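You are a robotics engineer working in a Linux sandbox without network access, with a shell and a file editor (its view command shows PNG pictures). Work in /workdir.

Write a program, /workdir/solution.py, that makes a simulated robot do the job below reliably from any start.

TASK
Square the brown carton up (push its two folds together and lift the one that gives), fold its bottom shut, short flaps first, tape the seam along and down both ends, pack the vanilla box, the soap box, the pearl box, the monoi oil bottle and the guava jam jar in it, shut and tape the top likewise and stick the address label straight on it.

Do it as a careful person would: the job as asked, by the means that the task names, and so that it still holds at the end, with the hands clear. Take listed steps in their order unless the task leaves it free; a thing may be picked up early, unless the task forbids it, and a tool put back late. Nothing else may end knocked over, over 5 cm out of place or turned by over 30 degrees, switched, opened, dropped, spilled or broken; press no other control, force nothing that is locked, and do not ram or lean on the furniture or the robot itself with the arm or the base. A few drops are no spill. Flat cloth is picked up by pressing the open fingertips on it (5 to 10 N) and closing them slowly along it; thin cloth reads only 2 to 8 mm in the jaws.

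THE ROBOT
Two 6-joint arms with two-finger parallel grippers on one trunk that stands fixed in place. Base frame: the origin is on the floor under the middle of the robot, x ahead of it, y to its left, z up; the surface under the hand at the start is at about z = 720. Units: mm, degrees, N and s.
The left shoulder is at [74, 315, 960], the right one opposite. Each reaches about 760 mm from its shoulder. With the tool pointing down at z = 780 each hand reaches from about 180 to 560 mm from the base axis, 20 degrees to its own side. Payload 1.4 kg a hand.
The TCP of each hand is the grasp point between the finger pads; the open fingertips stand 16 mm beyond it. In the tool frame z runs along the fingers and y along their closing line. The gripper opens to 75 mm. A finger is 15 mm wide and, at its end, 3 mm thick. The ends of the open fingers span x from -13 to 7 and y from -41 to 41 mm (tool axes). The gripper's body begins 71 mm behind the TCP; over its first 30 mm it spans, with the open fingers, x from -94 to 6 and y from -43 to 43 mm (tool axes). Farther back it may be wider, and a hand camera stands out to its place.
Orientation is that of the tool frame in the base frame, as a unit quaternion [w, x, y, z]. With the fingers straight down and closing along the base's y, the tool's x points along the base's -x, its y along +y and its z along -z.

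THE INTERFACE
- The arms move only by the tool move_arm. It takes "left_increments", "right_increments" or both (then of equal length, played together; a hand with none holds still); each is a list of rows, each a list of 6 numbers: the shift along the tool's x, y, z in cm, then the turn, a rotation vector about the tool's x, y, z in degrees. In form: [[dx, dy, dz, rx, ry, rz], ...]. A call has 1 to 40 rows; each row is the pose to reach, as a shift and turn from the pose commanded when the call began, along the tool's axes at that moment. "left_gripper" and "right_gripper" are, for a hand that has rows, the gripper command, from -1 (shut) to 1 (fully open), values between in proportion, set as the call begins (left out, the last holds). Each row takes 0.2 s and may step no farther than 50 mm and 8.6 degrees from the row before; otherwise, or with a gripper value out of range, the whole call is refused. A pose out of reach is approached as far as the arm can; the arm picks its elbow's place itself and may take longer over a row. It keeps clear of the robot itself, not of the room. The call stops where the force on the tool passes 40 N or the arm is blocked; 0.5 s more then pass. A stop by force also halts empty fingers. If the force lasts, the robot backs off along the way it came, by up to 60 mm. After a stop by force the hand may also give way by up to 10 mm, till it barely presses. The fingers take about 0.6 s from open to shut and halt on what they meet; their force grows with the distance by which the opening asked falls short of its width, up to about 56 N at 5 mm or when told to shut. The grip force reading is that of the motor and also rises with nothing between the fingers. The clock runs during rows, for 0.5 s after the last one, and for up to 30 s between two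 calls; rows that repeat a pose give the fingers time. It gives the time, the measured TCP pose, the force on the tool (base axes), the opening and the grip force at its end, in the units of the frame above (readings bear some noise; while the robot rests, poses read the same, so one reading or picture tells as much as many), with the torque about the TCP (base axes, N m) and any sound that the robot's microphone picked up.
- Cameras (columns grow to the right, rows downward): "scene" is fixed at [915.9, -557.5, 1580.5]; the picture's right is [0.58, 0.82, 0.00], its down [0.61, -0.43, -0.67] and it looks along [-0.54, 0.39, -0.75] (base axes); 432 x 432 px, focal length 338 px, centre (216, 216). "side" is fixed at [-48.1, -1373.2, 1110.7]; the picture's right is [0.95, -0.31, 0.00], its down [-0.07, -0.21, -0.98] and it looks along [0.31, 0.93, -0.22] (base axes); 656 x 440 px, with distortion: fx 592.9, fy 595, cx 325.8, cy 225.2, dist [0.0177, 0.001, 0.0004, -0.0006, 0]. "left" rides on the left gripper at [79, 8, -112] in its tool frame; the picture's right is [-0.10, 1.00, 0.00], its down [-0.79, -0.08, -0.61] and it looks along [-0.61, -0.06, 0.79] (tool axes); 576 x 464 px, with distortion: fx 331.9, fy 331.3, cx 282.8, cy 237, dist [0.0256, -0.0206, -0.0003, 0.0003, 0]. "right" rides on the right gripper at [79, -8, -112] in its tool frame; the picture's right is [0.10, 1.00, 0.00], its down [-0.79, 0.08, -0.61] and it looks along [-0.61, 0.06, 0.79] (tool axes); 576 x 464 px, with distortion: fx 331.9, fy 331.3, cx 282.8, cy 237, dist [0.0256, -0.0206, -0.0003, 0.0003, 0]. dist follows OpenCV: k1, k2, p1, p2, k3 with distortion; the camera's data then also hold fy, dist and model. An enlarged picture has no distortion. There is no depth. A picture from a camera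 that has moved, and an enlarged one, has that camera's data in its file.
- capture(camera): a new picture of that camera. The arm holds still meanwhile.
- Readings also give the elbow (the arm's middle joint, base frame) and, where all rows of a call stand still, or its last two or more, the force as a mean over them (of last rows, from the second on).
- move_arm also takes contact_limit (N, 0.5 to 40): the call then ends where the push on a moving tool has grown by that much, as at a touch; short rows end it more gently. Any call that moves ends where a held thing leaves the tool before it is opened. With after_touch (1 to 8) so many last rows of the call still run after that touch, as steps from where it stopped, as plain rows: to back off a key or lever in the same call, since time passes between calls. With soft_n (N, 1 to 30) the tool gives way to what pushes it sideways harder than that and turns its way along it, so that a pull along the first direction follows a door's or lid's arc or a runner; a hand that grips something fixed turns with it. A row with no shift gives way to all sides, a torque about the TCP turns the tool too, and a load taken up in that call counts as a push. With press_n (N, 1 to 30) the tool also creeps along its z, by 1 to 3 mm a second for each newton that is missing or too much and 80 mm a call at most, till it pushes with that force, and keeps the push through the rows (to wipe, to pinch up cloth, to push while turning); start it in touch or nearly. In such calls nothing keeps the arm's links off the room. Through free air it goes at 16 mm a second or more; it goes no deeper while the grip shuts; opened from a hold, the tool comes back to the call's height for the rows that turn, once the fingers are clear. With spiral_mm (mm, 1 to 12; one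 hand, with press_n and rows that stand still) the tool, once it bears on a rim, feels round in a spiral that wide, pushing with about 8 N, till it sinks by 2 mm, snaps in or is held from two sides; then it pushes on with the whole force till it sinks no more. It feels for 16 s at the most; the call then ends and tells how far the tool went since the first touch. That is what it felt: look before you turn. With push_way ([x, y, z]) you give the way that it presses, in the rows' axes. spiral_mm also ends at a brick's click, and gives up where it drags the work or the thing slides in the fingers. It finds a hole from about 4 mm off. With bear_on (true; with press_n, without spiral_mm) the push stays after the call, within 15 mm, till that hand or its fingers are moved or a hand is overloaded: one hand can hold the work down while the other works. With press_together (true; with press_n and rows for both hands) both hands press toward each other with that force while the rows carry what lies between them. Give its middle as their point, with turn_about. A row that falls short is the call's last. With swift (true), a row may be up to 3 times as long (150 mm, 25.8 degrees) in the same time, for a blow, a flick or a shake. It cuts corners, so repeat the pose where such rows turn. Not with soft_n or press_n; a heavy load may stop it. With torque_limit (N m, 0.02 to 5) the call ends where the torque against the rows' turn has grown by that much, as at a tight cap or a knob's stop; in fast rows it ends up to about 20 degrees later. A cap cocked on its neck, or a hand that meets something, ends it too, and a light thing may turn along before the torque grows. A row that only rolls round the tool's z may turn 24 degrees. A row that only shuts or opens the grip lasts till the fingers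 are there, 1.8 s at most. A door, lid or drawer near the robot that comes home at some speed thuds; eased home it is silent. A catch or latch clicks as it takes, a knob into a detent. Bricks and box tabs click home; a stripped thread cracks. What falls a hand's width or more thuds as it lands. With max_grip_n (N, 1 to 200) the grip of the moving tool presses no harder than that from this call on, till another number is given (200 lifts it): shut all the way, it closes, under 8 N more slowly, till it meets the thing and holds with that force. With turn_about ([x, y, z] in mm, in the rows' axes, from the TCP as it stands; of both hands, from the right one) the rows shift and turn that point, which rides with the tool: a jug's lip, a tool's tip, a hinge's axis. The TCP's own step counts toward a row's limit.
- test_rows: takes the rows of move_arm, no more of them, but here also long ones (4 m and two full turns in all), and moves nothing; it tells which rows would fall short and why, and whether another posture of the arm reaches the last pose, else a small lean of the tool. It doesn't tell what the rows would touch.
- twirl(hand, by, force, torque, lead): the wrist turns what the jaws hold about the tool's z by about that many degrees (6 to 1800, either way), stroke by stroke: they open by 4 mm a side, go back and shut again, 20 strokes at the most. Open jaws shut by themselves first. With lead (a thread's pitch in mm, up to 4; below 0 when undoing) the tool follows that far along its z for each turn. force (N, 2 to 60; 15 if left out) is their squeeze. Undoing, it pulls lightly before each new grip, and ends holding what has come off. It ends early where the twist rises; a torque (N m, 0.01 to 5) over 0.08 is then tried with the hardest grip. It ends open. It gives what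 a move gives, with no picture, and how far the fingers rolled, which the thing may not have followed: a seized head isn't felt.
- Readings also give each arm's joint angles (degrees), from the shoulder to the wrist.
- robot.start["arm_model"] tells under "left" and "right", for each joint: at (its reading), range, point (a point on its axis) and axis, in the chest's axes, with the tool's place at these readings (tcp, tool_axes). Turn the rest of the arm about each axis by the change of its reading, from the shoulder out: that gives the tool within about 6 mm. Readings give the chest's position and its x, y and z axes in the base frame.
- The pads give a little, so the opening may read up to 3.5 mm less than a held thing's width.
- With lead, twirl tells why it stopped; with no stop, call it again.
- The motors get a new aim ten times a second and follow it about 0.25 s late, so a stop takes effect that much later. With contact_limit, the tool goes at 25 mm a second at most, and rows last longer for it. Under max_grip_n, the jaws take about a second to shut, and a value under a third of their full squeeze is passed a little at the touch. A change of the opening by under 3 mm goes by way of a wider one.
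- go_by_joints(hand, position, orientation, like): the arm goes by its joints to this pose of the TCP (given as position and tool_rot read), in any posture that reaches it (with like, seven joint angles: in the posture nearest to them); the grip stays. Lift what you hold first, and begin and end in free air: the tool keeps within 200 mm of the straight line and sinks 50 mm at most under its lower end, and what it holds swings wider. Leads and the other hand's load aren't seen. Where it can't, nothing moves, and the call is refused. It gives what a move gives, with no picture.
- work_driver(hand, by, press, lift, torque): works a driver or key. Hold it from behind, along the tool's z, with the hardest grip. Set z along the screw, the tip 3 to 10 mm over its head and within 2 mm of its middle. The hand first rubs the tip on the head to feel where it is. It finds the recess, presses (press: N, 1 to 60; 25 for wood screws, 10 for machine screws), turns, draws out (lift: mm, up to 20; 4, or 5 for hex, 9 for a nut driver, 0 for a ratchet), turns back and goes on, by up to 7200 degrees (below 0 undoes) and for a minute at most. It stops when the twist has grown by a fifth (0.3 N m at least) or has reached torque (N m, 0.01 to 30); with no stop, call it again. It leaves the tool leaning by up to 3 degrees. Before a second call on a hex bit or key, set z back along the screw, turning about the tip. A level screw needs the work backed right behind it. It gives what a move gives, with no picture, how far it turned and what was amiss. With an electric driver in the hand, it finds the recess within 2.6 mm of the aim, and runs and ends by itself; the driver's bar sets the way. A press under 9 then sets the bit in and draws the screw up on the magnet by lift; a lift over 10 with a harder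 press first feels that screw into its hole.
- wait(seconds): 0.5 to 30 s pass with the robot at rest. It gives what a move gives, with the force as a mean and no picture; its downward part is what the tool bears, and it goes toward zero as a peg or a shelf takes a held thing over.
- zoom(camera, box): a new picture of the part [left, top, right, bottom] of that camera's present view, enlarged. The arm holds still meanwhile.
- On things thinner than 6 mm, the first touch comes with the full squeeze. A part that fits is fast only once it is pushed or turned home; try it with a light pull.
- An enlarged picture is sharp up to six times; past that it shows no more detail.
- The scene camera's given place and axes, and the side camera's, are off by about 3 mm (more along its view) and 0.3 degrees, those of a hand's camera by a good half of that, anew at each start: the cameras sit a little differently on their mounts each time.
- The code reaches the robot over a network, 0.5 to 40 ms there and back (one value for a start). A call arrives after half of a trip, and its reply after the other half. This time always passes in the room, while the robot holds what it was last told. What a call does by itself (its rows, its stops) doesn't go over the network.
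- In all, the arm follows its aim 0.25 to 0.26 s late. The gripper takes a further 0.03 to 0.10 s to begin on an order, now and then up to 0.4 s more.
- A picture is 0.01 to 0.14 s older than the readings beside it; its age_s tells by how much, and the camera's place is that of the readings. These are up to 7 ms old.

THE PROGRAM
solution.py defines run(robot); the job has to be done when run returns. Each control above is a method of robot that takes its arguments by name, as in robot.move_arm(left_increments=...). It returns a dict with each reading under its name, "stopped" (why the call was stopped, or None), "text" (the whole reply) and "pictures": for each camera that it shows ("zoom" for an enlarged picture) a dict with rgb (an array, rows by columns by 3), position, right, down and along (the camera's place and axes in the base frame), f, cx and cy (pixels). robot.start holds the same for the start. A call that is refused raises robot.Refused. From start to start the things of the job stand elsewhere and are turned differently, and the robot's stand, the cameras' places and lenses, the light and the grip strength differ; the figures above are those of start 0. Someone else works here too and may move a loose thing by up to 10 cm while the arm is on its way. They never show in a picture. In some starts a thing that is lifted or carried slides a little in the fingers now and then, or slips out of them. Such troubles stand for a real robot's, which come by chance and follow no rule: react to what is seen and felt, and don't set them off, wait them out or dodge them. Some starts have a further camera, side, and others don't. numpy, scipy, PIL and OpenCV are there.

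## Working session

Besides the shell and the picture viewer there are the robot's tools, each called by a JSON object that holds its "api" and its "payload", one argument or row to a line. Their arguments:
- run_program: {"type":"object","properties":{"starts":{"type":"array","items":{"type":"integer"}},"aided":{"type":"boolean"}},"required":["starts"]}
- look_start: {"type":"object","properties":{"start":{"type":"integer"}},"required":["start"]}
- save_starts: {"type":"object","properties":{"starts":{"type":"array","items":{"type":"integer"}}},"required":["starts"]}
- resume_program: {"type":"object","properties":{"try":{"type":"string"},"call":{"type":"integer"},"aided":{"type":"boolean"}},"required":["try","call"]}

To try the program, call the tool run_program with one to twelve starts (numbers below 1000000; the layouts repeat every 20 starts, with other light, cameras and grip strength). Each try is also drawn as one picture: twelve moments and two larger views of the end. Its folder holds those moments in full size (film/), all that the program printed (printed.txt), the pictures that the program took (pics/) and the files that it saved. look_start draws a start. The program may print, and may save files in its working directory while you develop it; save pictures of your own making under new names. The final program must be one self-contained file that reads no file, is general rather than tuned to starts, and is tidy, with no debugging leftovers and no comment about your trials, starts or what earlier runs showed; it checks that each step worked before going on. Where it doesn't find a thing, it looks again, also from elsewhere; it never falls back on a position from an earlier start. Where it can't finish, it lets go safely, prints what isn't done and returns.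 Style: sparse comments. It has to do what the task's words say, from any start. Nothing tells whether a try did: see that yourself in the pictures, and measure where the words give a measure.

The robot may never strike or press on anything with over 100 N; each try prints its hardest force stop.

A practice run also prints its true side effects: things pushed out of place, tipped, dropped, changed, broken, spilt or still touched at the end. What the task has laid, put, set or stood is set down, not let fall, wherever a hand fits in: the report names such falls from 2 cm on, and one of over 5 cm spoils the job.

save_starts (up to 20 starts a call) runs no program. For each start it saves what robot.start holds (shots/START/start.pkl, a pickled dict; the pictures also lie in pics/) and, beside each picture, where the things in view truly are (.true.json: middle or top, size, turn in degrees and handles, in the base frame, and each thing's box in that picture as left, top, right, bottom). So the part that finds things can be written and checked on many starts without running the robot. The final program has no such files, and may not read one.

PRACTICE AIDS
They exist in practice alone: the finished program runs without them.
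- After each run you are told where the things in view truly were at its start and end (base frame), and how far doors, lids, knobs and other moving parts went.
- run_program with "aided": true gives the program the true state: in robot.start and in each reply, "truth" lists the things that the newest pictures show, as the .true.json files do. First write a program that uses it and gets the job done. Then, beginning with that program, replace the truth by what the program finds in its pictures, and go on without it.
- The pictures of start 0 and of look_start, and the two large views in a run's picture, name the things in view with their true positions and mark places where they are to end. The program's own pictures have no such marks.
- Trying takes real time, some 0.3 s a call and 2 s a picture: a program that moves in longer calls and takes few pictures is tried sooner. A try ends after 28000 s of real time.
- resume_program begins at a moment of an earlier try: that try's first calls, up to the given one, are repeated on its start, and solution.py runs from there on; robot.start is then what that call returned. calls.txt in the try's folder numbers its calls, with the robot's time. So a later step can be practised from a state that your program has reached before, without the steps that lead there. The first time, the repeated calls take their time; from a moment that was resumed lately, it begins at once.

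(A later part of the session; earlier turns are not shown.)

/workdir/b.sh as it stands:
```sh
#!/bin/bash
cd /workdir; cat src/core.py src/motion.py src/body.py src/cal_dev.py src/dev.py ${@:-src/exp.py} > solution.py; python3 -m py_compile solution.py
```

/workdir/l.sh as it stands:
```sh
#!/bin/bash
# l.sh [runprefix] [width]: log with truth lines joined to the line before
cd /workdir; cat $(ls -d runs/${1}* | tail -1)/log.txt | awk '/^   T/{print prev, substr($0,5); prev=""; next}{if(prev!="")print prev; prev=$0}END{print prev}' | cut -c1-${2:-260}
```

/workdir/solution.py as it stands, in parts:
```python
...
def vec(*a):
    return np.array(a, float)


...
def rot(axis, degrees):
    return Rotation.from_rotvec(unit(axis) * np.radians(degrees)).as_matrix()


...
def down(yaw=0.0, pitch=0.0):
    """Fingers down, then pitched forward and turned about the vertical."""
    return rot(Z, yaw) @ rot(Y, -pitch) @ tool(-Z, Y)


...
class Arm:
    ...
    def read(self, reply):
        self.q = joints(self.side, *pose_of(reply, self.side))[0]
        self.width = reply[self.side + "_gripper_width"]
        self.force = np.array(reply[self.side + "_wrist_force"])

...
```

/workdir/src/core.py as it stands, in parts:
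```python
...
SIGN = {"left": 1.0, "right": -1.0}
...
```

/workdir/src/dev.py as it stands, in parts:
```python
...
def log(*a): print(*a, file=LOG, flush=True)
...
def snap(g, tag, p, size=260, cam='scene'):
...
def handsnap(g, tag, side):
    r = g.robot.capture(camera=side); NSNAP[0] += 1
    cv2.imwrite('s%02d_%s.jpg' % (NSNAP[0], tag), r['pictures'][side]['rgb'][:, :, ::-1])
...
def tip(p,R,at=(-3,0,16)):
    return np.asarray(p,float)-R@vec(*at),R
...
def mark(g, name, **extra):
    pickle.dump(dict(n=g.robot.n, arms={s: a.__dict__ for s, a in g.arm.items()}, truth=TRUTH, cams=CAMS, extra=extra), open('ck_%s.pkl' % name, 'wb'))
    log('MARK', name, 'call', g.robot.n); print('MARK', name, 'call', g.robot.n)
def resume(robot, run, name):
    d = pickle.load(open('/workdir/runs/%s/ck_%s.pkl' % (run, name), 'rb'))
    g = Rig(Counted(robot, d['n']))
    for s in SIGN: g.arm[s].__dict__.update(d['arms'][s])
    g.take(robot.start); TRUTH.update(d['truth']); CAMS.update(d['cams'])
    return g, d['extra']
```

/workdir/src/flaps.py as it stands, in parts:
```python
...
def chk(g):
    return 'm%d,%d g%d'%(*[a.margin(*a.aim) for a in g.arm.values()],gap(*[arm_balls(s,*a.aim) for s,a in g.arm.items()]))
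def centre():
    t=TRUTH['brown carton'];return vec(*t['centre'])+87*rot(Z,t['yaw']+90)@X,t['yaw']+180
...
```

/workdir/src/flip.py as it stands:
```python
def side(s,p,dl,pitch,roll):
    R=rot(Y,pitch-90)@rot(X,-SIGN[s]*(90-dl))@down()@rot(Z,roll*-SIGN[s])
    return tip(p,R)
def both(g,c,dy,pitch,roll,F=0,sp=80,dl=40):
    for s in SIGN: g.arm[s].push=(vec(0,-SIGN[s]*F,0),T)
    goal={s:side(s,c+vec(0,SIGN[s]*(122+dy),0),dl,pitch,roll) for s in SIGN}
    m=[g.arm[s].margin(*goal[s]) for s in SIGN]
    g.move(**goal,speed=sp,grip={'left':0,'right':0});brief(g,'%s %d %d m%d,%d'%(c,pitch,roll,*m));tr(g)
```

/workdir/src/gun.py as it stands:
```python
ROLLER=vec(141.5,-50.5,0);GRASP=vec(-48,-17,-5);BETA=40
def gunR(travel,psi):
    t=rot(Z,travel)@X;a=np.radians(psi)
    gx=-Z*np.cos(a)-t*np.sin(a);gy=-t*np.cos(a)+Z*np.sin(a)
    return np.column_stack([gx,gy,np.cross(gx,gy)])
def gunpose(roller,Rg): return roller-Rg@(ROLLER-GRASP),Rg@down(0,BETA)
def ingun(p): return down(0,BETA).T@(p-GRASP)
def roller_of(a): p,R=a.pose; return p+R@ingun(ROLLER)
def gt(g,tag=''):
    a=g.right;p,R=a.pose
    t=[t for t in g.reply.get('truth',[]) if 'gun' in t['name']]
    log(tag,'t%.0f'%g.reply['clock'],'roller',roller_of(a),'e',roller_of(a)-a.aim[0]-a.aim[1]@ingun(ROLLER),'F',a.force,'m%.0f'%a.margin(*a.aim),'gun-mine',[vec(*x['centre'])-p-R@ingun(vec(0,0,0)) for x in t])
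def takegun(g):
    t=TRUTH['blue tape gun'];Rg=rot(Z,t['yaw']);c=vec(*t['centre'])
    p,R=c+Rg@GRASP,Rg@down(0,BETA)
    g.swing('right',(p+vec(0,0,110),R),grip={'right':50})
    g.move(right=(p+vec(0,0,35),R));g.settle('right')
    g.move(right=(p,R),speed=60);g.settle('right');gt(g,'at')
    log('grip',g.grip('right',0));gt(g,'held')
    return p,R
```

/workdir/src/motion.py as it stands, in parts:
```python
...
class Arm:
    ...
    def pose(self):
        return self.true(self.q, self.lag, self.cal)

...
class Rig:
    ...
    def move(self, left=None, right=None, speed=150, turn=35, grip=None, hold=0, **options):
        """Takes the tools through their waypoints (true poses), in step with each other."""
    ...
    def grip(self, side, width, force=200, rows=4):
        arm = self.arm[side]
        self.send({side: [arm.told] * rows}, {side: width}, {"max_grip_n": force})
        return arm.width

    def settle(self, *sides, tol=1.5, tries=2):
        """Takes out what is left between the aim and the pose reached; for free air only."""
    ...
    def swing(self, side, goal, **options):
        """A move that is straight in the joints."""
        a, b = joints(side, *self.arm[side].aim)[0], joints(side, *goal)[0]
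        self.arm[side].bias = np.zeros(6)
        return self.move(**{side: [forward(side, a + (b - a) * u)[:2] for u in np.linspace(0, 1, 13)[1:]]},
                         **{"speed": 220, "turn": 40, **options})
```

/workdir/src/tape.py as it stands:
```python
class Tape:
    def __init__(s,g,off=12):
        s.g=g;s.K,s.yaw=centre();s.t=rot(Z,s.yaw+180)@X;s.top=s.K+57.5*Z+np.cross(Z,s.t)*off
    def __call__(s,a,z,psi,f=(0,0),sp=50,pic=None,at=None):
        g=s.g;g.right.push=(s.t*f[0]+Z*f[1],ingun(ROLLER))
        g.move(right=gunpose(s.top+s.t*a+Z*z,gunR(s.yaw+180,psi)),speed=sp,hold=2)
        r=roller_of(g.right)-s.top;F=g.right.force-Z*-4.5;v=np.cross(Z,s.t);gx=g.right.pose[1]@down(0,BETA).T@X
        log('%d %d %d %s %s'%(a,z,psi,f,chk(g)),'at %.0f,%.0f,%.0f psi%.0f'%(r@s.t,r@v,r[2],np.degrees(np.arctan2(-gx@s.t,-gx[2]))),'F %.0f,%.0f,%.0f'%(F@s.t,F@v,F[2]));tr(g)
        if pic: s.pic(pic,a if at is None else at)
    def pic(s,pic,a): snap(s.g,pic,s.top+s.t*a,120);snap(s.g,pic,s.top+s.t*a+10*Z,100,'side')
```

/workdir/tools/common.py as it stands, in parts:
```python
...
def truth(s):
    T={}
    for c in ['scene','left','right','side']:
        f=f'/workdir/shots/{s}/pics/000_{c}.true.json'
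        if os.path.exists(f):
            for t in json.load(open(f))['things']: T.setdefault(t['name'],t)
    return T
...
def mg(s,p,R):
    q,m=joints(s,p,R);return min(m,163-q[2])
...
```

{"api": "resume_program", "payload": {
  "try": "035_start0",
  "call": 173,
  "aided": true
}}

```text
start 0: the program ran to its end; ended at 361 s after 30 calls; force stops 0; side effects: none; picture: runs/037_start0/film.png
truly, at the start (base frame, mm): brown carton middle [405.0, 35.0, 722.0], turned -90.0 degrees; vanilla box middle [488.0, -574.0, 733.0], turned 179.0 degrees; brown carton inside top [355.0, 35.0, 808.0], turned -90.0 degrees; soap box middle [349.0, 301.0, 734.0], turned -39.0 degrees; pearl box middle [313.0, 402.0, 737.0], turned 36.0 degrees; monoi oil bottle middle [242.0, 315.0, 759.0], turned 64.0 degrees; guava jam jar middle [444.0, 419.0, 753.0], turned -56.0 degrees; address label middle [565.0, 295.0, 795.0], turned -90.0 degrees; brown carton back bottom flap middle [306.0, -135.0, 732.0], turned to 0.0 degrees (shut 90.0, open 0.0); brown carton front bottom flap middle [306.0, 35.0, 722.0], turned to 0.0 degrees (shut 90.0, open 0.0); brown carton right bottom flap middle [310.0, -170.0, 725.0], turned to -0.0 degrees (shut 90.0, open 0.0); brown carton left bottom flap middle [310.0, 70.0, 729.0], turned to 0.0 degrees (shut 90.0, open 0.0); brown carton back wall middle [405.0, -135.0, 732.0], turned to 178.0 degrees (shut 90.0, open 0.0); brown carton right wall middle [405.0, -170.0, 725.0], turned to 2.0 degrees (shut 90.0, open 0.0); brown carton left wall middle [405.0, 70.0, 729.0], turned to 2.0 degrees (shut 90.0, open 0.0); brown carton back top flap middle [504.0, -135.0, 732.0], turned to 0.0 degrees (shut 90.0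, open 0.0)
truly, at the end (base frame, mm): brown carton middle [419.0, 87.0, 778.0], turned -2.0 degrees; vanilla box middle [488.0, -574.0, 733.0], turned 179.0 degrees; soap box middle [349.0, 301.0, 734.0], turned -39.0 degrees; pearl box middle [313.0, 402.0, 737.0], turned 36.0 degrees; monoi oil bottle middle [242.0, 315.0, 759.0], turned 64.0 degrees; guava jam jar middle [444.0, 419.0, 753.0], turned -56.0 degrees; address label middle [565.0, 295.0, 795.0], turned -90.0 degrees; brown carton back top flap middle [419.0, -86.0, 876.0], turned to 0.8 degrees (shut 90.0, open 0.0); brown carton front top flap middle [419.0, 86.0, 877.0], turned to 1.2 degrees (shut 90.0, open 0.0); brown carton back wall middle [419.0, -87.0, 777.0], turned to 92.2 degrees (shut 90.0, open 0.0); brown carton left top flap middle [297.0, 4.0, 873.0], turned to -0.0 degrees (shut 90.0, open 0.0); brown carton right top flap middle [541.0, -5.0, 873.0], turned to 0.0 degrees (shut 90.0, open 0.0); brown carton back bottom flap middle [420.0, -43.0, 722.0], turned to 89.9 degrees (shut 90.0, open 0.0); brown carton front bottom flap middle [418.0, 44.0, 722.0], turned to 89.7 degrees (shut 90.0, open 0.0); blue tape gun middle [429.0, -375.0, 749.0], turned 9.0 degrees; brown carton left wall middle [297.0, 5.0, 778.0], turned to 87.8 degrees (shut 90.0, open 0.0)
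truly, parts that move: brown carton back bottom flap turns from 90 (shut) to 0 (open) degrees: 0 at the start, 0 to 90.2 on the way, 89.9 at the end; brown carton front bottom flap turns from 90 (shut) to 0 (open) degrees: 0 at the start, 0 to 89.8 on the way, 89.7 at the end; brown carton right bottom flap turns from 90 (shut) to 0 (open) degrees: -0 at the start, -0 to 89.9 on the way, 89.7 at the end; brown carton left bottom flap turns from 90 (shut) to 0 (open) degrees: 0 at the start, 0 to 89.9 on the way, 89.7 at the end; brown carton back wall turns from 90 (shut) to 0 (open) degrees: 178 at the start, 92.1 to 178 on the way, 92.2 at the end; brown carton right wall turns from 90 (shut) to 0 (open) degrees: 2 at the start, 2 to 87.9 on the way, 87.8 at the end; brown carton left wall turns from 90 (shut) to 0 (open) degrees: 2 at the start, 2 to 87.8 on the way, 87.8 at the end; brown carton back top flap turns from 90 (shut) to 0 (open) degrees: 0 at the start, 0 to 0.8 on the way, 0.8 at the end
MARK pre call 187
MARK over call 203
```

```bash
cd /workdir; ./l.sh; python3 tools/m.py last 's0*' 3 450
```

```text
above t327 roller [ 572.4 -397.2  774.1] e [ 0.3 -1.   0.1] F [-0.2 -0.8 -3.9] m28 gun-mine [array([ 0.6,  1.7, -3.9])]
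down t328 roller [ 575.2 -401.4  757.5] e [ 3.1 -5.2  8.5] F [-1.5  1.  -0.4] m28 gun-mine [array([ 1.9,  3.5, -0.8])]
left t331 roller [ 571.4 -398.5  857.5] e [-0.8 -2.3 -1.5] F [ 1.3 -1.9 -1. ] m35 gun-mine [array([   5.8,   -1.3, -108.5])]
   truth gun fbf=89.8 lbf=89.8 ftf=1.5 rbf=89.8 bw=92.1 lw=87.8 btf=0.8 [([399.0, 94.0, 861.0], -158.0, 90)]
{'name': 'blue tape gun', 'centre': [429.0, -375.0, 749.0], 'size': [307.0, 125.0, 58.0], 'yaw': 9.0, 'tilt': 0, 'foot_top_z': [720.0, 778.0], 'handles': [[339.0, -408.0, 749.0]]}
[431.6  13.3 861. ] 22.0
[431.6  13.3 846. ] 35 -55 m10,22 g196 l e[ 0 -0  2] F[-0  1  2] | r e[-2  0  0] F[ 0 -1  1]   t339 w=88 bbf=90 btf=1 fbf=90 ftf=2 lbf=90 rbf=90 C399,94,861 y-158 t90
MARK pre call 187
[431.6  13.3 846. ] 35 -55 m12,24 g166 l e[-0  3 -0] F[-1  2  2] | r e[ 1 -2 -4] F[ 1 -1 -0]   t340 w=88  C400,93,861 y-158 t90
[431.6  13.3 846. ] 35 -55 m12,24 g166 l e[0 1 1] F[-5  9  2] | r e[-0 -1 -3] F[ 2 -7  0]   t341 w=88  C400,93,861 y-158 t90
[431.6  13.3 886. ] 35 -55 m14,24 g166 l e[-1  2 -5] F[-1  6 -5] | r e[-2  0 -8] F[ 4 -5 -2]   t342 w=88  C398,94,896 y-158 t90
[410.   0. 915.] 35 -55 m25,25 g166 l e[-12  -1 -15] F[-2  5 -1] | r e[7 1 6] F[ 4 -6 -1]   t344 w=88  C395,87,915 y-172 t82
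[410.   0. 915.] 44 -30 m35,35 g168 l e[-5 -1 -6] F[-3  6 -1] | r e[ 1  1 -2] F[-2 -6 -0]   t346 w=88  C410,87,926 y-177 t88
[410.   0. 915.] 53 -5 m40,40 g171 l e[-1 -1 -3] F[-3  8 -1] | r e[ 0  2 -3] F[-2 -7 -1]   t347 w=88  C422,87,926 y-177 t91
[410.   0. 915.] 62 20 m37,37 g170 l e[-0 -0 -4] F[-2  6  0] | r e[ 0 -0 -4] F[-1 -7  0]   t349 w=88  C429,87,915 y-135 t92
[410.   0. 915.] 71 45 m35,35 g168 l e[ 1  1 -3] F[-3  7  0] | r e[ 2 -2 -6] F[-1 -8 -1]   t350 w=88  C427,87,903 y-4 t93
[410.   0. 915.] 80 69 m34,33 g167 l e[ 0  2 -4] F[-1  8  1] | r e[ 3 -3 -7] F[-0 -8 -0]   t352 w=88  C421,88,896 y-2 t93
[410.   0. 915.] 90 95 m13,13 g167 l e[ 2  2 -2] F[-1  6 -1] | r e[ 3 -3 -7] F[-1 -7 -1]   t354 w=88  C415,88,897 y-1 t93
   truth a bw=92.2 btf=0.8 ftf=1.2 fbf=89.7 bbf=89.9 lbf=89.7 rbf=89.7 lw=87.8 rw=87.8 [([415.0, 88.0, 897.0], -1.0, 93)]
[410.   0. 815.] 90 95 m13,13 g167 l e[-1  1 -2] F[-1  6  1] | r e[ 1 -3 -5] F[ 0 -6  1]   t356 w=88  C414,87,796 y-2 t92
[410.   0. 790.] 90 95 m13,13 g167 l e[0 2 4] F[-4 10  3] | r e[ 2 -3  7] F[ -2 -10   3]   t357 w=88  C419,87,778 y-2 t90
[410.   0. 790.] 90 95 m20,20 g217 l e[ 0 -1 -1] F[-3 -1  1] | r e[2 0 1] F[-1  1  0]   t358 w=88  C419,87,778 y-2 t90
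   truth b bw=92.2 btf=0.8 ftf=1.2 fbf=89.7 bbf=89.9 lbf=89.7 rbf=89.7 lw=87.8 rw=87.8 [([419.0, 87.0, 778.0], -2.0, 90)]
[410.   0. 900.] 90 60 m33,32 g347 l e[ 1  1 -5] F[ 1  0 -1] | r e[ 2 -1 -4] F[ 0 -0 -1]   t361 w=88  C419,87,778 y-2 t90
MARK over call 203
/workdir/runs/037_start0 3 (450, 1350, 3)
```

View /workdir/view/a.png

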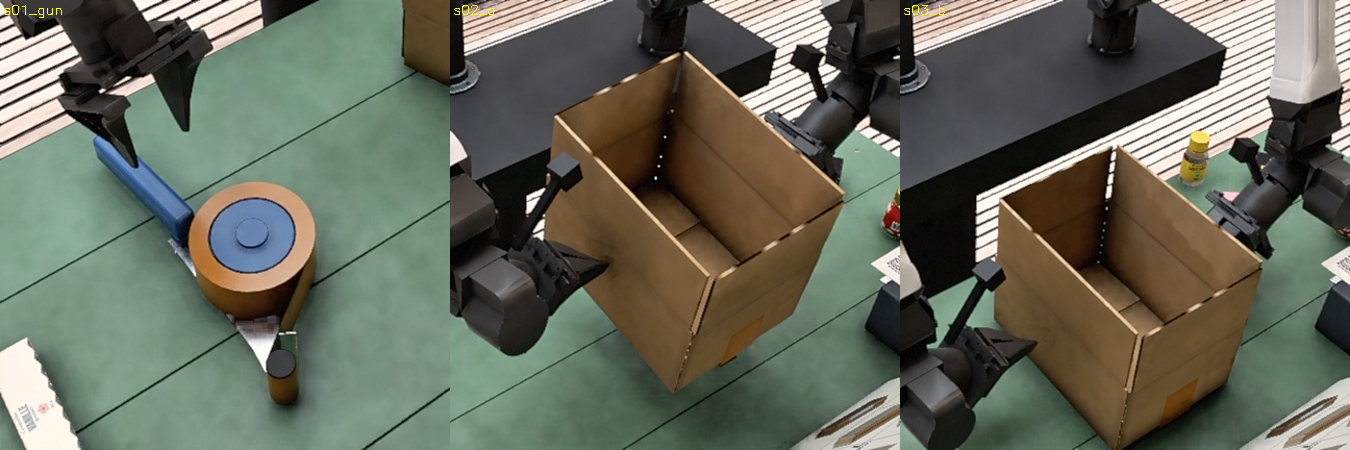

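```bash
cd /workdir
cat > tools/k6.py <<'E'
exec(open('tools/common.py').read())
for n in range(20):
    t=truth(n)['address label'];d=t['yaw']+90;p=vec(*t['centre'])-52*rot(Z,d)@X
    print(n,p,d,[[int(mg('left',p,down(d,pt)@rot(Z,r))) for pt in(80,70,60,50)] for r in(90,-90)])
for K in[(420,-80),(500,-100),(360,-50),(420,0)]:
  for d in(20,0,-20,-70):
    p=vec(*K,842)+rot(Z,d)@vec(-52,35,0)
    print(K,d,[[int(mg('left',p,down(d,pt)@rot(Z,r))) for pt in(80,70,60,50)] for r in(90,-90)])
E
python3 tools/k6.py; python3 - <<'E'
import cv2
im=cv2.imread('/workdir/shots/19/pics/000_scene.png');print(im.shape)
E
ls runs/007_start19 runs/002_start10 | head -40
```

```text
0 [513. 295. 795.] 0.0 [[-12, 6, 22, 27], [-13, 6, 22, 27]]
1 [463. 245. 795.] 0.0 [[-20, 0, 14, 19], [-27, -6, 10, 14]]
2 [481.6 431.1 795. ] -9.0 [[-14, 6, 11, 8], [1, 23, 32, 37]]
3 [650.  351.3 795. ] -16.0 [[16, 19, 16, 13], [26, 40, 45, 44]]
4 [613. 245. 795.] 0.0 [[11, 28, 34, 36], [8, 25, 27, 27]]
5 [480.  364.9 795. ] -1.0 [[-22, -2, 14, 18], [-14, 5, 19, 24]]
6 [616.1 339.6 795. ] -4.0 [[8, 25, 25, 25], [12, 29, 36, 38]]
7 [616.3 346.2 795. ] -17.0 [[9, 19, 15, 13], [20, 38, 46, 50]]
8 [706.  368.8 795. ] -2.0 [[27, 26, 25, 24], [30, 33, 35, 27]]
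9 [497. 437. 795.] 0.0 [[-13, 6, 18, 17], [-2, 17, 31, 36]]
10 [613. 295. 795.] 0.0 [[9, 26, 31, 32], [8, 25, 30, 31]]
11 [551.8 286.5 795. ] 15.0 [[3, 23, 39, 44], [-5, 13, 19, 17]]
12 [614.5 377.8 795. ] 8.0 [[10, 27, 31, 31], [10, 27, 31, 31]]
13 [551.8 451.  795. ] -10.0 [[2, 15, 11, 7], [15, 36, 51, 56]]
14 [513. 395. 795.] 0.0 [[-12, 6, 22, 22], [-4, 14, 29, 34]]
15 [536.5 414.8 795. ] 8.0 [[-5, 12, 27, 27], [-2, 16, 33, 37]]
16 [565.8 410.5 795. ] -22.0 [[7, 10, 4, 0], [23, 41, 46, 53]]
17 [563. 345. 795.] 0.0 [[-2, 15, 27, 27], [0, 18, 35, 36]]
18 [548. 456. 795.] -30.0 [[10, -3, -11, -16], [23, 28, 36, 45]]
19 [637.  417.1 795. ] 1.0 [[14, 25, 23, 22], [20, 34, 37, 40]]
(420, -80) 20 [[8, 18, 22, 21], [-55, -61, -58, -55]]
(420, -80) 0 [[20, 26, 35, 43], [8, -6, -14, -18]]
(420, -80) -20 [[11, 32, 36, 43], [-2, 16, 12, 8]]
(420, -80) -70 [[6, 13, 8, 4], [20, 42, 47, 54]]
(500, -100) 20 [[9, 8, 3, 0], [-23, -37, -42, -43]]
(500, -100) 0 [[28, 33, 39, 42], [14, 2, -5, -10]]
(500, -100) -20 [[20, 40, 46, 50], [10, 19, 16, 13]]
(500, -100) -70 [[19, 11, 5, 1], [36, 43, 48, 40]]
(360, -50) 20 [[6, 18, 28, 35], [-20, -41, -51, -57]]
(360, -50) 0 [[14, 22, 31, 41], [-1, -17, -24, -27]]
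(360, -50) -20 [[4, 20, 23, 29], [-15, 4, 8, 4]]
(360, -50) -70 [[-8, 11, 9, 6], [7, 25, 29, 35]]
(420, 0) 20 [[8, 18, 28, 38], [-42, -48, -48, -46]]
(420, 0) 0 [[21, 30, 35, 41], [-1, 1, -5, -10]]
(420, 0) -20 [[-4, 15, 18, 25], [-17, 5, 8, 15]]
(420, 0) -70 [[2, 6, 0, -4], [21, 35, 41, 48]]
(432, 432, 3)
runs/002_start10:
calls.txt
film.png
printed.txt
solution.py

runs/007_start19:
calls.txt
film.png
printed.txt
solution.py
```

```bash
cd /workdir; cat > src/exp.py <<'E'
def lab(g,tag):
    t=[t for t in g.reply.get('truth',[]) if 'label' in t['name']]
    p,R=g.left.pose
    log(tag,'t%.0f'%g.reply['clock'],p,'F',g.left.force,'w',g.left.width,[(x['centre'],x['yaw'],x['tilt'],x['foot_top_z']) for x in t])
def run(robot):
    g,_=resume(robot,'037_start0','pre')
    g.left.push=g.right.push=None
    g.move(**{s:(a.aim[0]+vec(-20,40*SIGN[s],130),a.aim[1]) for s,a in g.arm.items()})
    g.swing('right',(vec(330,-300,1000),down(0,20)))
    L=vec(565,295,795);R=down(0,60)@rot(Z,90);E=L-57*X
    g.swing('left',(E+vec(-50,0,110),R),grip={'left':22})
    g.move(left=tip(E+vec(-15,0,2),R,(-3,0,16)));g.settle('left')
    snap(g,'a',L,90);snap(g,'a',L,60,'side');handsnap(g,'h','left');lab(g,'a')
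    g.move(left=tip(E+vec(12,0,-1),R,(-3,0,16)),speed=40);g.settle('left');lab(g,'in')
    mark(g,'in')
    g.grip('left',0,30);lab(g,'grip');snap(g,'b',L,90);snap(g,'b',L,60,'side')
    p,R=g.left.aim
    g.move(left=(p+vec(-3,0,15),R),speed=30);lab(g,'up')
    g.move(left=(p+vec(-10,0,40),R),speed=30);lab(g,'up');snap(g,'c',L,90);snap(g,'c',L,70,'side')
    g.move(left=(p+vec(-30,0,120),R),speed=40);lab(g,'up');snap(g,'d',L+vec(-30,0,100),90);snap(g,'d',L+vec(-30,0,100),70,'side');handsnap(g,'h','left')
    mark(g,'held')
E
./b.sh src/sq.py src/gun.py src/flip.py src/flaps.py src/tape.py src/exp.py
```

```text
(no output)
```

{"api": "resume_program", "payload": {
  "try": "037_start0",
  "call": 187,
  "aided": true
}}

```text
start 0: the program ran to its end; ended at 362 s after 23 calls; force stops 0; side effects: gift label is still touched; picture: runs/038_start0/film.png
truly, at the start (base frame, mm): brown carton middle [405.0, 35.0, 722.0], turned -90.0 degrees; vanilla box middle [488.0, -574.0, 733.0], turned 179.0 degrees; brown carton inside top [355.0, 35.0, 808.0], turned -90.0 degrees; soap box middle [349.0, 301.0, 734.0], turned -39.0 degrees; pearl box middle [313.0, 402.0, 737.0], turned 36.0 degrees; monoi oil bottle middle [242.0, 315.0, 759.0], turned 64.0 degrees; guava jam jar middle [444.0, 419.0, 753.0], turned -56.0 degrees; address label middle [565.0, 295.0, 795.0], turned -90.0 degrees; brown carton back bottom flap middle [306.0, -135.0, 732.0], turned to 0.0 degrees (shut 90.0, open 0.0); brown carton front bottom flap middle [306.0, 35.0, 722.0], turned to 0.0 degrees (shut 90.0, open 0.0); brown carton right bottom flap middle [310.0, -170.0, 725.0], turned to -0.0 degrees (shut 90.0, open 0.0); brown carton left bottom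 flap middle [310.0, 70.0, 729.0], turned to 0.0 degrees (shut 90.0, open 0.0); brown carton back wall middle [405.0, -135.0, 732.0], turned to 178.0 degrees (shut 90.0, open 0.0); brown carton right wall middle [405.0, -170.0, 725.0], turned to 2.0 degrees (shut 90.0, open 0.0); brown carton left wall middle [405.0, 70.0, 729.0], turned to 2.0 degrees (shut 90.0, open 0.0); brown carton back top flap middle [504.0, -135.0, 732.0], turned to 0.0 degrees (shut 90.0, open 0.0)
truly, at the end (base frame, mm): brown carton middle [399.0, 94.0, 861.0], turned -158.0 degrees; vanilla box middle [488.0, -574.0, 733.0], turned 179.0 degrees; brown carton inside top [431.0, 14.0, 911.0], turned -158.0 degrees; soap box middle [349.0, 301.0, 734.0], turned -39.0 degrees; pearl box middle [313.0, 402.0, 737.0], turned 36.0 degrees; monoi oil bottle middle [242.0, 315.0, 759.0], turned 64.0 degrees; guava jam jar middle [444.0, 419.0, 753.0], turned -56.0 degrees; address label middle [519.0, 298.0, 890.0], turned -89.0 degrees; label feeder middle [591.0, 295.0, 757.0], turned -90.0 degrees; brown carton front bottom flap middle [415.0, 54.0, 917.0], turned to 89.8 degrees (shut 90.0, open 0.0); brown carton left wall middle [541.0, 58.0, 861.0], turned to 87.8 degrees (shut 90.0, open 0.0); brown carton left bottom flap middle [501.0, 43.0, 913.0], turned to 89.8 degrees (shut 90.0, open 0.0); brown carton front top flap middle [399.0, 93.0, 763.0], turned to 1.5 degrees (shut 90.0, open 0.0); brown carton right bottom flap middle [356.0, -18.0, 913.0], turned to 89.8 degrees (shut 90.0, open 0.0); brown carton right wall middle [315.0, -33.0, 861.0], turned to 87.9 degrees (shut 90.0, open 0.0); brown carton left top flap middle [541.0, 58.0, 767.0], turned to -0.0 degrees (shut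 90.0, open 0.0)
truly, parts that move: brown carton back bottom flap turns from 90 (shut) to 0 (open) degrees: 0 at the start, 0 to 90 on the way, 90 at the end; brown carton front bottom flap turns from 90 (shut) to 0 (open) degrees: 0 at the start, 0 to 89.8 on the way, 89.8 at the end; brown carton right bottom flap turns from 90 (shut) to 0 (open) degrees: -0 at the start, -0 to 89.8 on the way, 89.8 at the end; brown carton left bottom flap turns from 90 (shut) to 0 (open) degrees: 0 at the start, 0 to 89.8 on the way, 89.8 at the end; brown carton back wall turns from 90 (shut) to 0 (open) degrees: 178 at the start, 92.1 to 178 on the way, 92.1 at the end; brown carton right wall turns from 90 (shut) to 0 (open) degrees: 2 at the start, 2 to 87.9 on the way, 87.9 at the end; brown carton left wall turns from 90 (shut) to 0 (open) degrees: 2 at the start, 2 to 87.8 on the way, 87.8 at the end; brown carton back top flap turns from 90 (shut) to 0 (open) degrees: 0 at the start, 0 to 0.8 on the way, 0.8 at the end
MARK in call 199
MARK held call 210
```

```bash
cd /workdir; ./l.sh | grep -v '^   truth'; python3 tools/m.py last 's*.jpg' 4 400
```

```text
a t351 [480.  297.8 804.2] F [ 0.1 -1.2 -2.6] w 21.8 [([565.0, 295.0, 795.0], -90.0, 0, [794.0, 796.0]), ([591.0, 295.0, 757.0], -90.0, 0, [720.0, 795.0])]
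in t354 [507.4 297.3 800.7] F [-1.5 -0.3  2.3] w 21.8 [([565.0, 295.0, 795.0], -90.0, 0, [794.0, 796.0]), ([591.0, 295.0, 757.0], -90.0, 0, [720.0, 795.0])]
MARK in call 199
grip t356 [512.4 295.5 809. ] F [-2.  -0.3  1.7] w 0.3 [([568.0, 293.0, 804.0], -90.0, 0, [795.0, 813.0]), ([591.0, 295.0, 757.0], -90.0, 0, [720.0, 795.0])]
up t357 [502.2 296.6 812.3] F [-0.8  0.3 -2.9] w 0.3 [([556.0, 295.0, 806.0], -90.0, 2, [795.0, 816.0]), ([591.0, 295.0, 757.0], -90.0, 0, [720.0, 795.0])]
up t359 [495.9 296.6 839.1] F [ 2.3  0.  -3.4] w 0.3 [([547.0, 296.0, 819.0], -90.0, 25, [795.0, 843.0]), ([591.0, 295.0, 757.0], -90.0, 0, [720.0, 795.0])]
up t361 [477.8 298.4 921.1] F [ 0.3  0.6 -2.4] w 0.3 [([520.0, 299.0, 890.0], -89.0, 42, [854.0, 926.0]), ([591.0, 295.0, 757.0], -90.0, 0, [720.0, 795.0])]
MARK held call 210
/workdir/runs/038_start0 10 (1122, 1600, 3)
```

View /workdir/view/a.png

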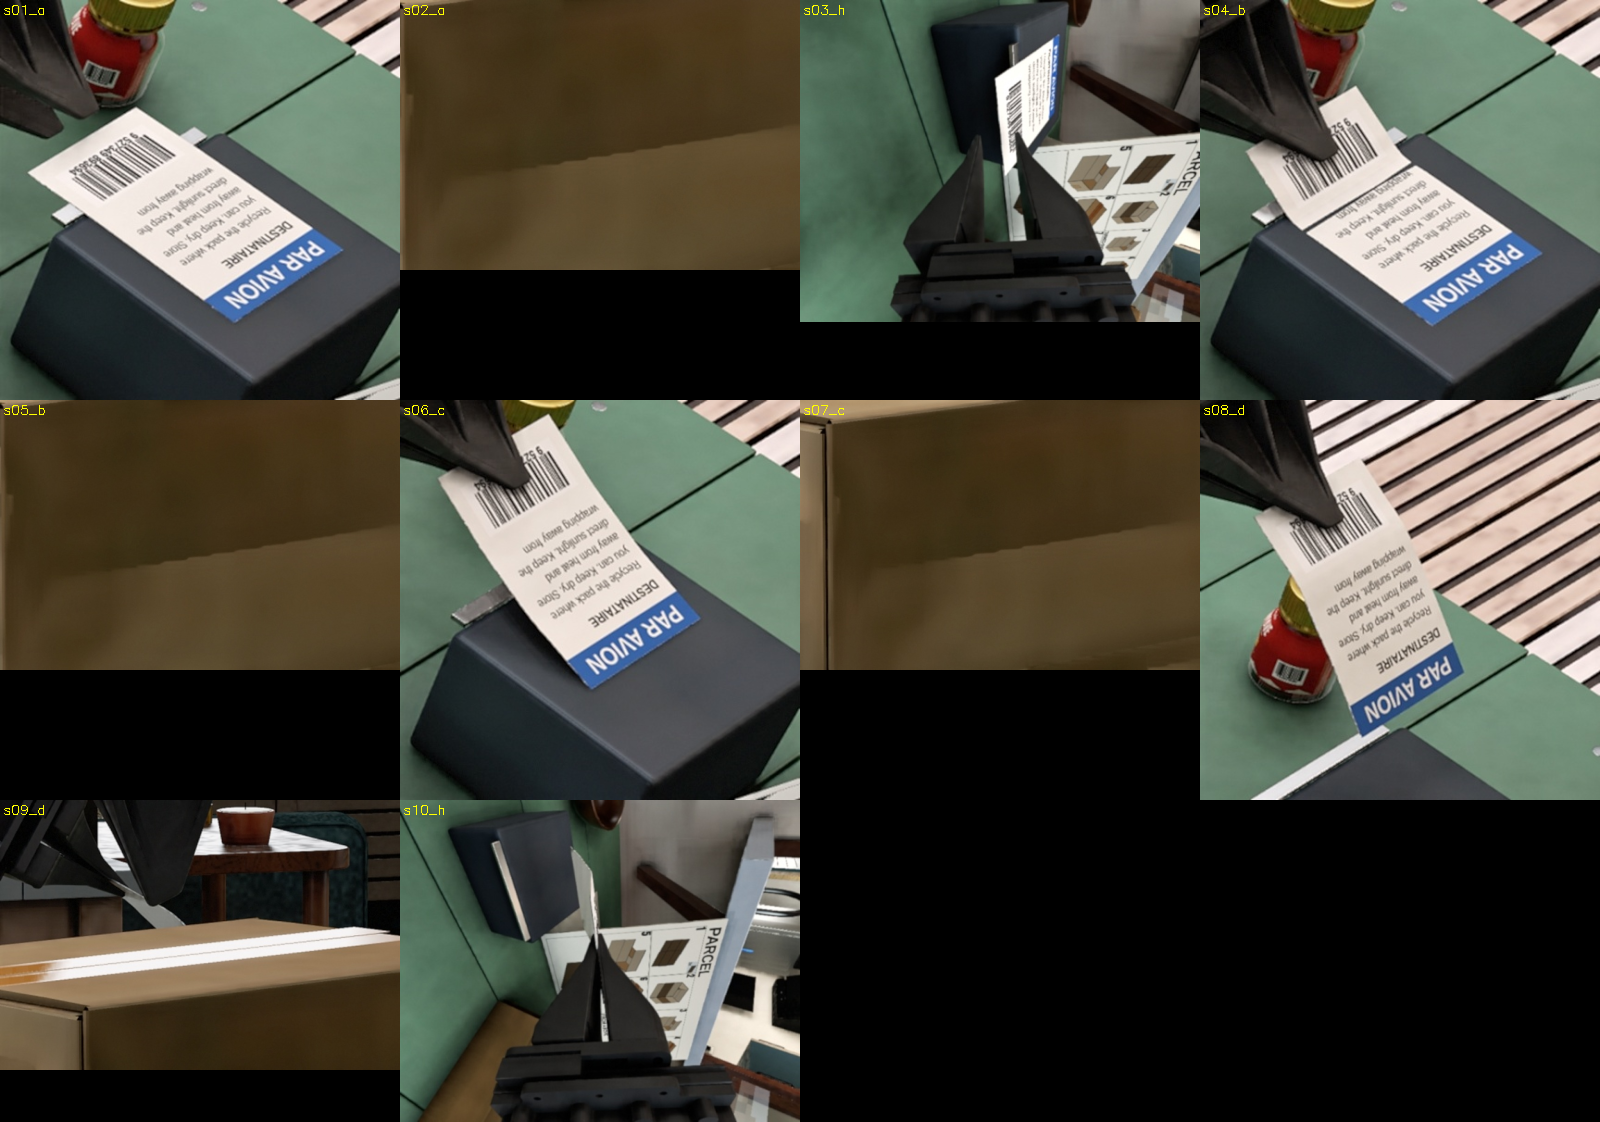

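```bash
cd /workdir; cat > src/exp.py <<'E'
def lab(g,tag):
    t=[t for t in g.reply.get('truth',[]) if 'address' in t['name']]
    K,yaw=centre();Rk=rot(Z,yaw)
    log(tag,'t%.0f'%g.reply['clock'],chk(g),Rk.T@(g.left.pose[0]-K)-57.5*Z,'F',g.left.force,g.right.force,'w',g.left.width,[(Rk.T@(vec(*x['centre'])-K)-57.5*Z,x['yaw']+90-yaw,x['tilt'],x['foot_top_z']) for x in t])
def run(robot):
    g,_=resume(robot,'038_start0','held')
    K,yaw=centre();Rk=rot(Z,yaw);top=K+57.5*Z
    def H(a,h,pitch=62): return top+Rk@vec(a,40,h),down(yaw,pitch)@rot(Z,90)
    def P(a,b,h): return tip(top+Rk@vec(a,b,h),down(yaw+70,25)@rot(Z,-70*0),(3,0,16))
    p,R=g.left.aim;g.move(left=(p+vec(-20,0,110),R))
    g.swing('left',H(-25,110));g.move(left=H(-25,80));g.settle('left');lab(g,'over')
    snap(g,'a',top,130);snap(g,'a',top,110,'side')
    for a,h in [(-25,66),(-32,55),(-42,42),(-50,26),(-54,13)]:
        g.move(left=H(a,h),speed=30,hold=1);lab(g,'%d %d'%(a,h))
    snap(g,'b',top,130);snap(g,'b',top,110,'side')
    g.swing('right',P(35,40,60),grip={'right':0});g.move(right=P(35,40,12));g.settle('right')
    g.right.push=(-6*Z,T);g.move(right=P(35,40,0),speed=30,hold=2);lab(g,'press');mark(g,'press')
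    g.grip('left',10);lab(g,'open');snap(g,'c',top,130);snap(g,'c',top,110,'side')
    for a,h in [(-65,14),(-80,16),(-100,20)]:
        g.move(left=H(a,h),speed=30,hold=1);lab(g,'%d %d'%(a,h))
    snap(g,'d',top,130);snap(g,'d',top,110,'side')
    g.move(left=H(-150,100))
    g.move(right=P(-45,40,0),speed=40,hold=1);lab(g,'wiped')
    g.right.push=None;g.move(right=P(-45,0,100));lab(g,'off')
    snap(g,'e',top,130);snap(g,'e',top,110,'side')
E
./b.sh src/sq.py src/gun.py src/flip.py src/flaps.py src/tape.py src/exp.py
```

```text
(no output)
```

{"api": "resume_program", "payload": {
  "try": "038_start0",
  "call": 210,
  "aided": true
}}

```text
start 0: the program ran to its end; ended at 388 s after 32 calls; force stops 0; side effects: gift label is still touched; gift carton front bottom is still touched; picture: runs/039_start0/film.png
truly, at the start (base frame, mm): brown carton middle [405.0, 35.0, 722.0], turned -90.0 degrees; vanilla box middle [488.0, -574.0, 733.0], turned 179.0 degrees; brown carton inside top [355.0, 35.0, 808.0], turned -90.0 degrees; soap box middle [349.0, 301.0, 734.0], turned -39.0 degrees; pearl box middle [313.0, 402.0, 737.0], turned 36.0 degrees; monoi oil bottle middle [242.0, 315.0, 759.0], turned 64.0 degrees; guava jam jar middle [444.0, 419.0, 753.0], turned -56.0 degrees; address label middle [565.0, 295.0, 795.0], turned -90.0 degrees; brown carton back bottom flap middle [306.0, -135.0, 732.0], turned to 0.0 degrees (shut 90.0, open 0.0); brown carton front bottom flap middle [306.0, 35.0, 722.0], turned to 0.0 degrees (shut 90.0, open 0.0); brown carton right bottom flap middle [310.0, -170.0, 725.0], turned to -0.0 degrees (shut 90.0, open 0.0); brown carton left bottom flap middle [310.0, 70.0, 729.0], turned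 to 0.0 degrees (shut 90.0, open 0.0); brown carton back wall middle [405.0, -135.0, 732.0], turned to 178.0 degrees (shut 90.0, open 0.0); brown carton right wall middle [405.0, -170.0, 725.0], turned to 2.0 degrees (shut 90.0, open 0.0); brown carton left wall middle [405.0, 70.0, 729.0], turned to 2.0 degrees (shut 90.0, open 0.0); brown carton back top flap middle [504.0, -135.0, 732.0], turned to 0.0 degrees (shut 90.0, open 0.0)
truly, at the end (base frame, mm): brown carton middle [398.0, 59.0, 861.0], turned -162.0 degrees; vanilla box middle [488.0, -574.0, 733.0], turned 179.0 degrees; brown carton inside top [425.0, -23.0, 911.0], turned -162.0 degrees; soap box middle [349.0, 301.0, 734.0], turned -39.0 degrees; pearl box middle [313.0, 402.0, 737.0], turned 36.0 degrees; monoi oil bottle middle [242.0, 315.0, 759.0], turned 64.0 degrees; guava jam jar middle [444.0, 419.0, 753.0], turned -56.0 degrees; address label middle [414.0, 20.0, 929.0], turned -70.0 degrees; brown carton front bottom flap middle [412.0, 18.0, 917.0], turned to 89.8 degrees (shut 90.0, open 0.0); brown carton right bottom flap middle [348.0, -50.0, 913.0], turned to 89.7 degrees (shut 90.0, open 0.0); brown carton back bottom flap middle [433.0, -66.0, 917.0], turned to 89.9 degrees (shut 90.0, open 0.0); brown carton left bottom flap middle [497.0, 2.0, 913.0], turned to 89.7 degrees (shut 90.0, open 0.0); brown carton right wall middle [307.0, -62.0, 861.0], turned to 87.8 degrees (shut 90.0, open 0.0); brown carton back wall middle [447.0, -107.0, 861.0], turned to 92.2 degrees (shut 90.0, open 0.0); brown carton front top flap middle [398.0, 59.0, 763.0], turned to -0.2 degrees (shut 90.0, open 0.0); brown carton left wall middle [538.0, 14.0, 861.0], turned to 87.8 degrees (shut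 90.0, open 0.0)
truly, parts that move: brown carton back bottom flap turns from 90 (shut) to 0 (open) degrees: 0 at the start, 0 to 90 on the way, 89.9 at the end; brown carton front bottom flap turns from 90 (shut) to 0 (open) degrees: 0 at the start, 0 to 89.8 on the way, 89.8 at the end; brown carton right bottom flap turns from 90 (shut) to 0 (open) degrees: -0 at the start, -0 to 89.8 on the way, 89.7 at the end; brown carton left bottom flap turns from 90 (shut) to 0 (open) degrees: 0 at the start, 0 to 89.8 on the way, 89.7 at the end; brown carton back wall turns from 90 (shut) to 0 (open) degrees: 178 at the start, 92.1 to 178 on the way, 92.2 at the end; brown carton right wall turns from 90 (shut) to 0 (open) degrees: 2 at the start, 2 to 87.9 on the way, 87.8 at the end; brown carton left wall turns from 90 (shut) to 0 (open) degrees: 2 at the start, 2 to 87.8 on the way, 87.8 at the end; brown carton back top flap turns from 90 (shut) to 0 (open) degrees: 0 at the start, 0 to 0.8 on the way, 0.8 at the end
MARK press call 229
```

```bash
cd /workdir; ./l.sh | grep -v '^   truth'; python3 tools/m.py last 's*.jpg' 5 360 0,2,4,6,8,1,3,5,7,9
```

```text
over t367 m27,27 g114 [-24.1  39.7  78.7] F [ 0.5 -1.7 -0.2] [ 0.3 -0.1 -0.4] w 0.1 [(array([12.7, 40.9, 43.5]), 1.0, 42, [927.0, 998.0])]
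-25 66 t368 m27,27 g114 [-23.5  42.2  65.6] F [-0.6  0.1  0.4] [ 1.1  0.2 -1.4] w 0.1 [(array([16. , 43.9, 33.5]), 1.0, 37, [919.0, 985.0])]
-32 55 t370 m26,27 g111 [-30.6  41.   54.6] F [-1.   0.2  1.4] [ 0.7 -0.3 -0.6] w 0.1 [(array([14.7, 43.3, 27.5]), 1.0, 30, [919.0, 973.0])]
-42 42 t371 m26,27 g110 [-39.7  42.7  39.8] F [-0.4  1.8  0.2] [ 0.7  0.6 -0.4] w 0.1 [(array([ 8.2, 45.9, 20.5]), 1.0, 20, [919.0, 959.0])]
-50 26 t372 m26,27 g112 [-47.2  42.7  27.1] F [-0.1  0.7  0.5] [ 0.3 -0.4 -0.2] w 0.1 [(array([ 2.5, 45. , 13.5]), 1.0, 11, [919.0, 946.0])]
-54 13 t374 m26,27 g115 [-49.7  41.6  18.4] F [-0.2 -0.2  0.8] [-0.1  0.  -1.6] w 0.1 [(array([ 1.2, 44.5,  9.5]), 1.0, 0, [919.0, 937.0])]
  ! 380.6 ['right hand out of reach, approached as far as the arm can: row 1 (row 1: the arm would meet the other arm; short by 20.0 mm and 3.0 degrees)']
press t381 m26,8 g20 [-48.5  41.   17. ] F [2.1 0.7 1.7] [-4.   1.7  9.1] w 0.1 [(array([ 2.1, 44.1,  8.5]), 1.0, 0, [919.0, 937.0])]
MARK press call 229
open t382 m26,8 g20 [-47.5  41.1  17.4] F [-0.1  0.   0.6] [-5.3 -1.3  9.9] w 10.2 [(array([ 1.7, 43.2,  6.5]), 1.0, 0, [919.0, 932.0])]
  ! 383.0 ['left hand out of reach, approached as far as the arm can: row 1 (row 1: the arm would meet the other arm; short by 8.0 mm and 0.0 degrees)']
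-65 14 t383 m24,8 g22 [-46.8  43.3  17.6] F [-0.1  0.3  0.9] [-3.9 -0.6 10.3] w 10.2 [(array([ 2.5, 45. ,  7.5]), 1.0, 0, [919.0, 932.0])]
  ! 383.7 ['left hand out of reach, approached as far as the arm can: row 1 (row 1: the arm would meet the other arm; short by 6.0 mm and 0.0 degrees)']
-80 16 t384 m24,8 g22 [-46.7  43.4  17.9] F [0.8 0.  0.9] [-3.1 -0.8 10.3] w 10.2 [(array([ 2.5, 45. ,  7.5]), 1.0, 0, [919.0, 932.0])]
  ! 384.5 ['left hand out of reach, approached as far as the arm can: row 1 (row 1: the arm would meet the other arm; short by 8.0 mm and 1.0 degrees)']
-100 20 t384 m24,8 g22 [-46.8  43.4  17.8] F [ 0.1 -0.6  1.9] [-3.7 -1.  10.3] w 10.2 [(array([ 2.5, 45. ,  6.5]), 1.0, 0, [919.0, 932.0])]
  ! 385.3 ['left hand out of reach, approached as far as the arm can: row 1 (row 1: the arm would meet the other arm; short by 27.0 mm and 1.0 degrees)']
  ! 386.3 ['right hand out of reach, approached as far as the arm can: row 1 (row 1: the arm would meet the other arm; short by 11.0 mm and 2.0 degrees)']
wiped t386 m24,10 g28 [-47.8  43.8  17.6] F [-0.6 -0.4  1.5] [-6.1 -1.1 13.2] w 10.2 [(array([ 1. , 41.3,  6.5]), 1.0, 0, [919.0, 932.0])]
off t388 m24,5 g49 [-49.5  43.1  17.4] F [-0.1  0.8  2.8] [-0.4 -0.3 -1.5] w 10.2 [(array([-12.7,  15.6,  10.5]), -2.0, 0, [919.0, 940.0])]
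/workdir/runs/039_start0 10 (603, 1800, 3)
```

View /workdir/view/a.png

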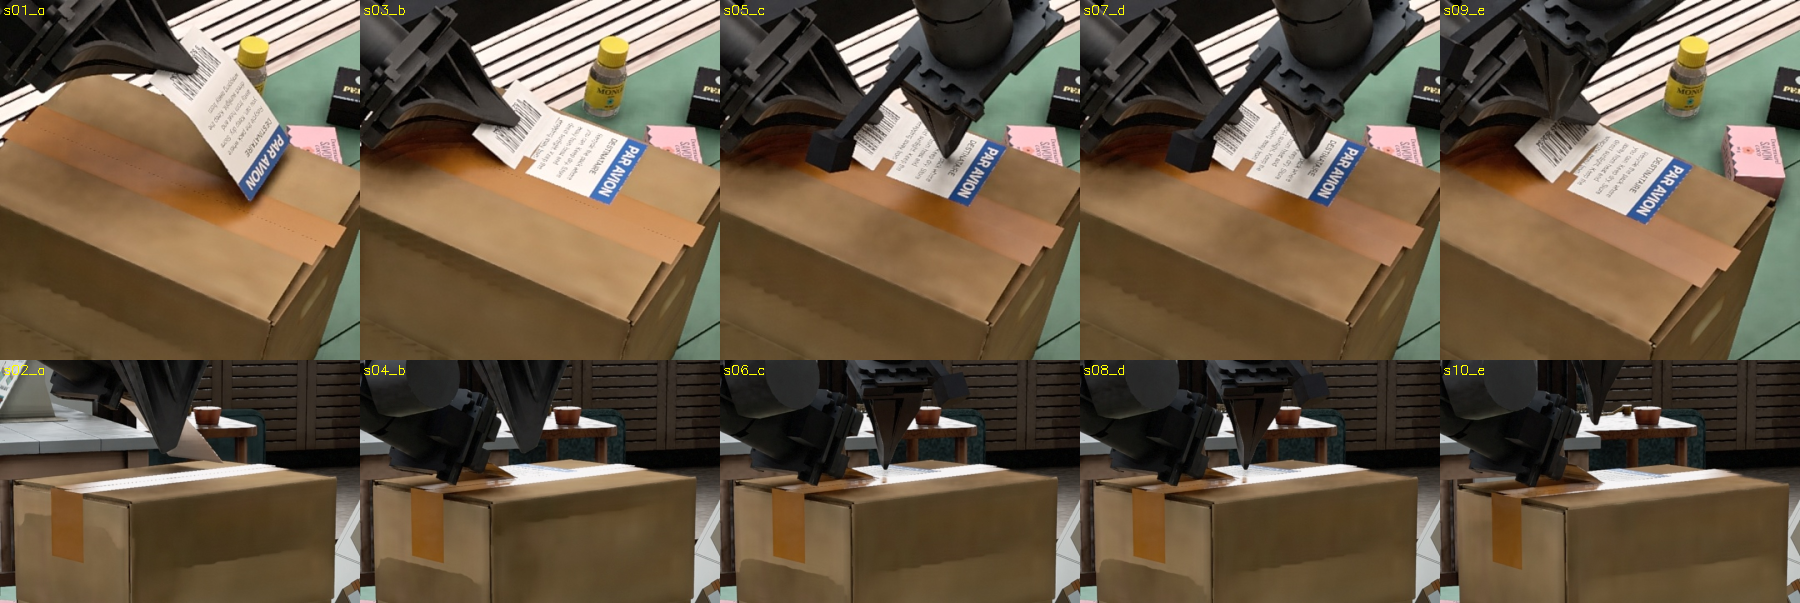

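```bash
cd /workdir; python3 - <<'E'
s=open('src/exp.py').read()
a=s.index("    snap(g,'a',top,130)")
s=s[:a]+'''    for a,h,pt in [(-25,66,62),(-32,55,62),(-42,42,62),(-50,26,60),(-54,13,56)]:
        g.move(left=H(a,h,pt),speed=30,hold=1);lab(g,'%d %d'%(a,h))
    snap(g,'b',top,130);mark(g,'laid')
    g.grip('left',10);lab(g,'open');snap(g,'c',top,130)
    for a,h in [(-62,15),(-72,16),(-82,18),(-100,22)]:
        g.move(left=H(a,h,56),speed=20,hold=1);lab(g,'%d %d'%(a,h))
    snap(g,'d',top,130)
    g.move(left=H(-130,70,56));lab(g,'up');snap(g,'e',top,130)
    def P(a,b,h): return tip(top+Rk@vec(a,b,h),down(yaw-60,25),(3,0,16))
    g.move(left=P(30,40,60),grip={'left':0})
    for a in(30,0,-30,-48):
        g.move(left=P(a,40,12));g.left.push=(-6*Z,T);g.move(left=P(a,40,0),speed=30,hold=2);g.left.push=None;g.move(left=P(a,40,15));lab(g,'pressed')
    g.move(left=P(-45,140,100));lab(g,'off')
    snap(g,'f',top,130)
'''
open('src/exp.py','w').write(s)
E
./b.sh src/sq.py src/gun.py src/flip.py src/flaps.py src/tape.py src/exp.py
```

```text
(no output)
```

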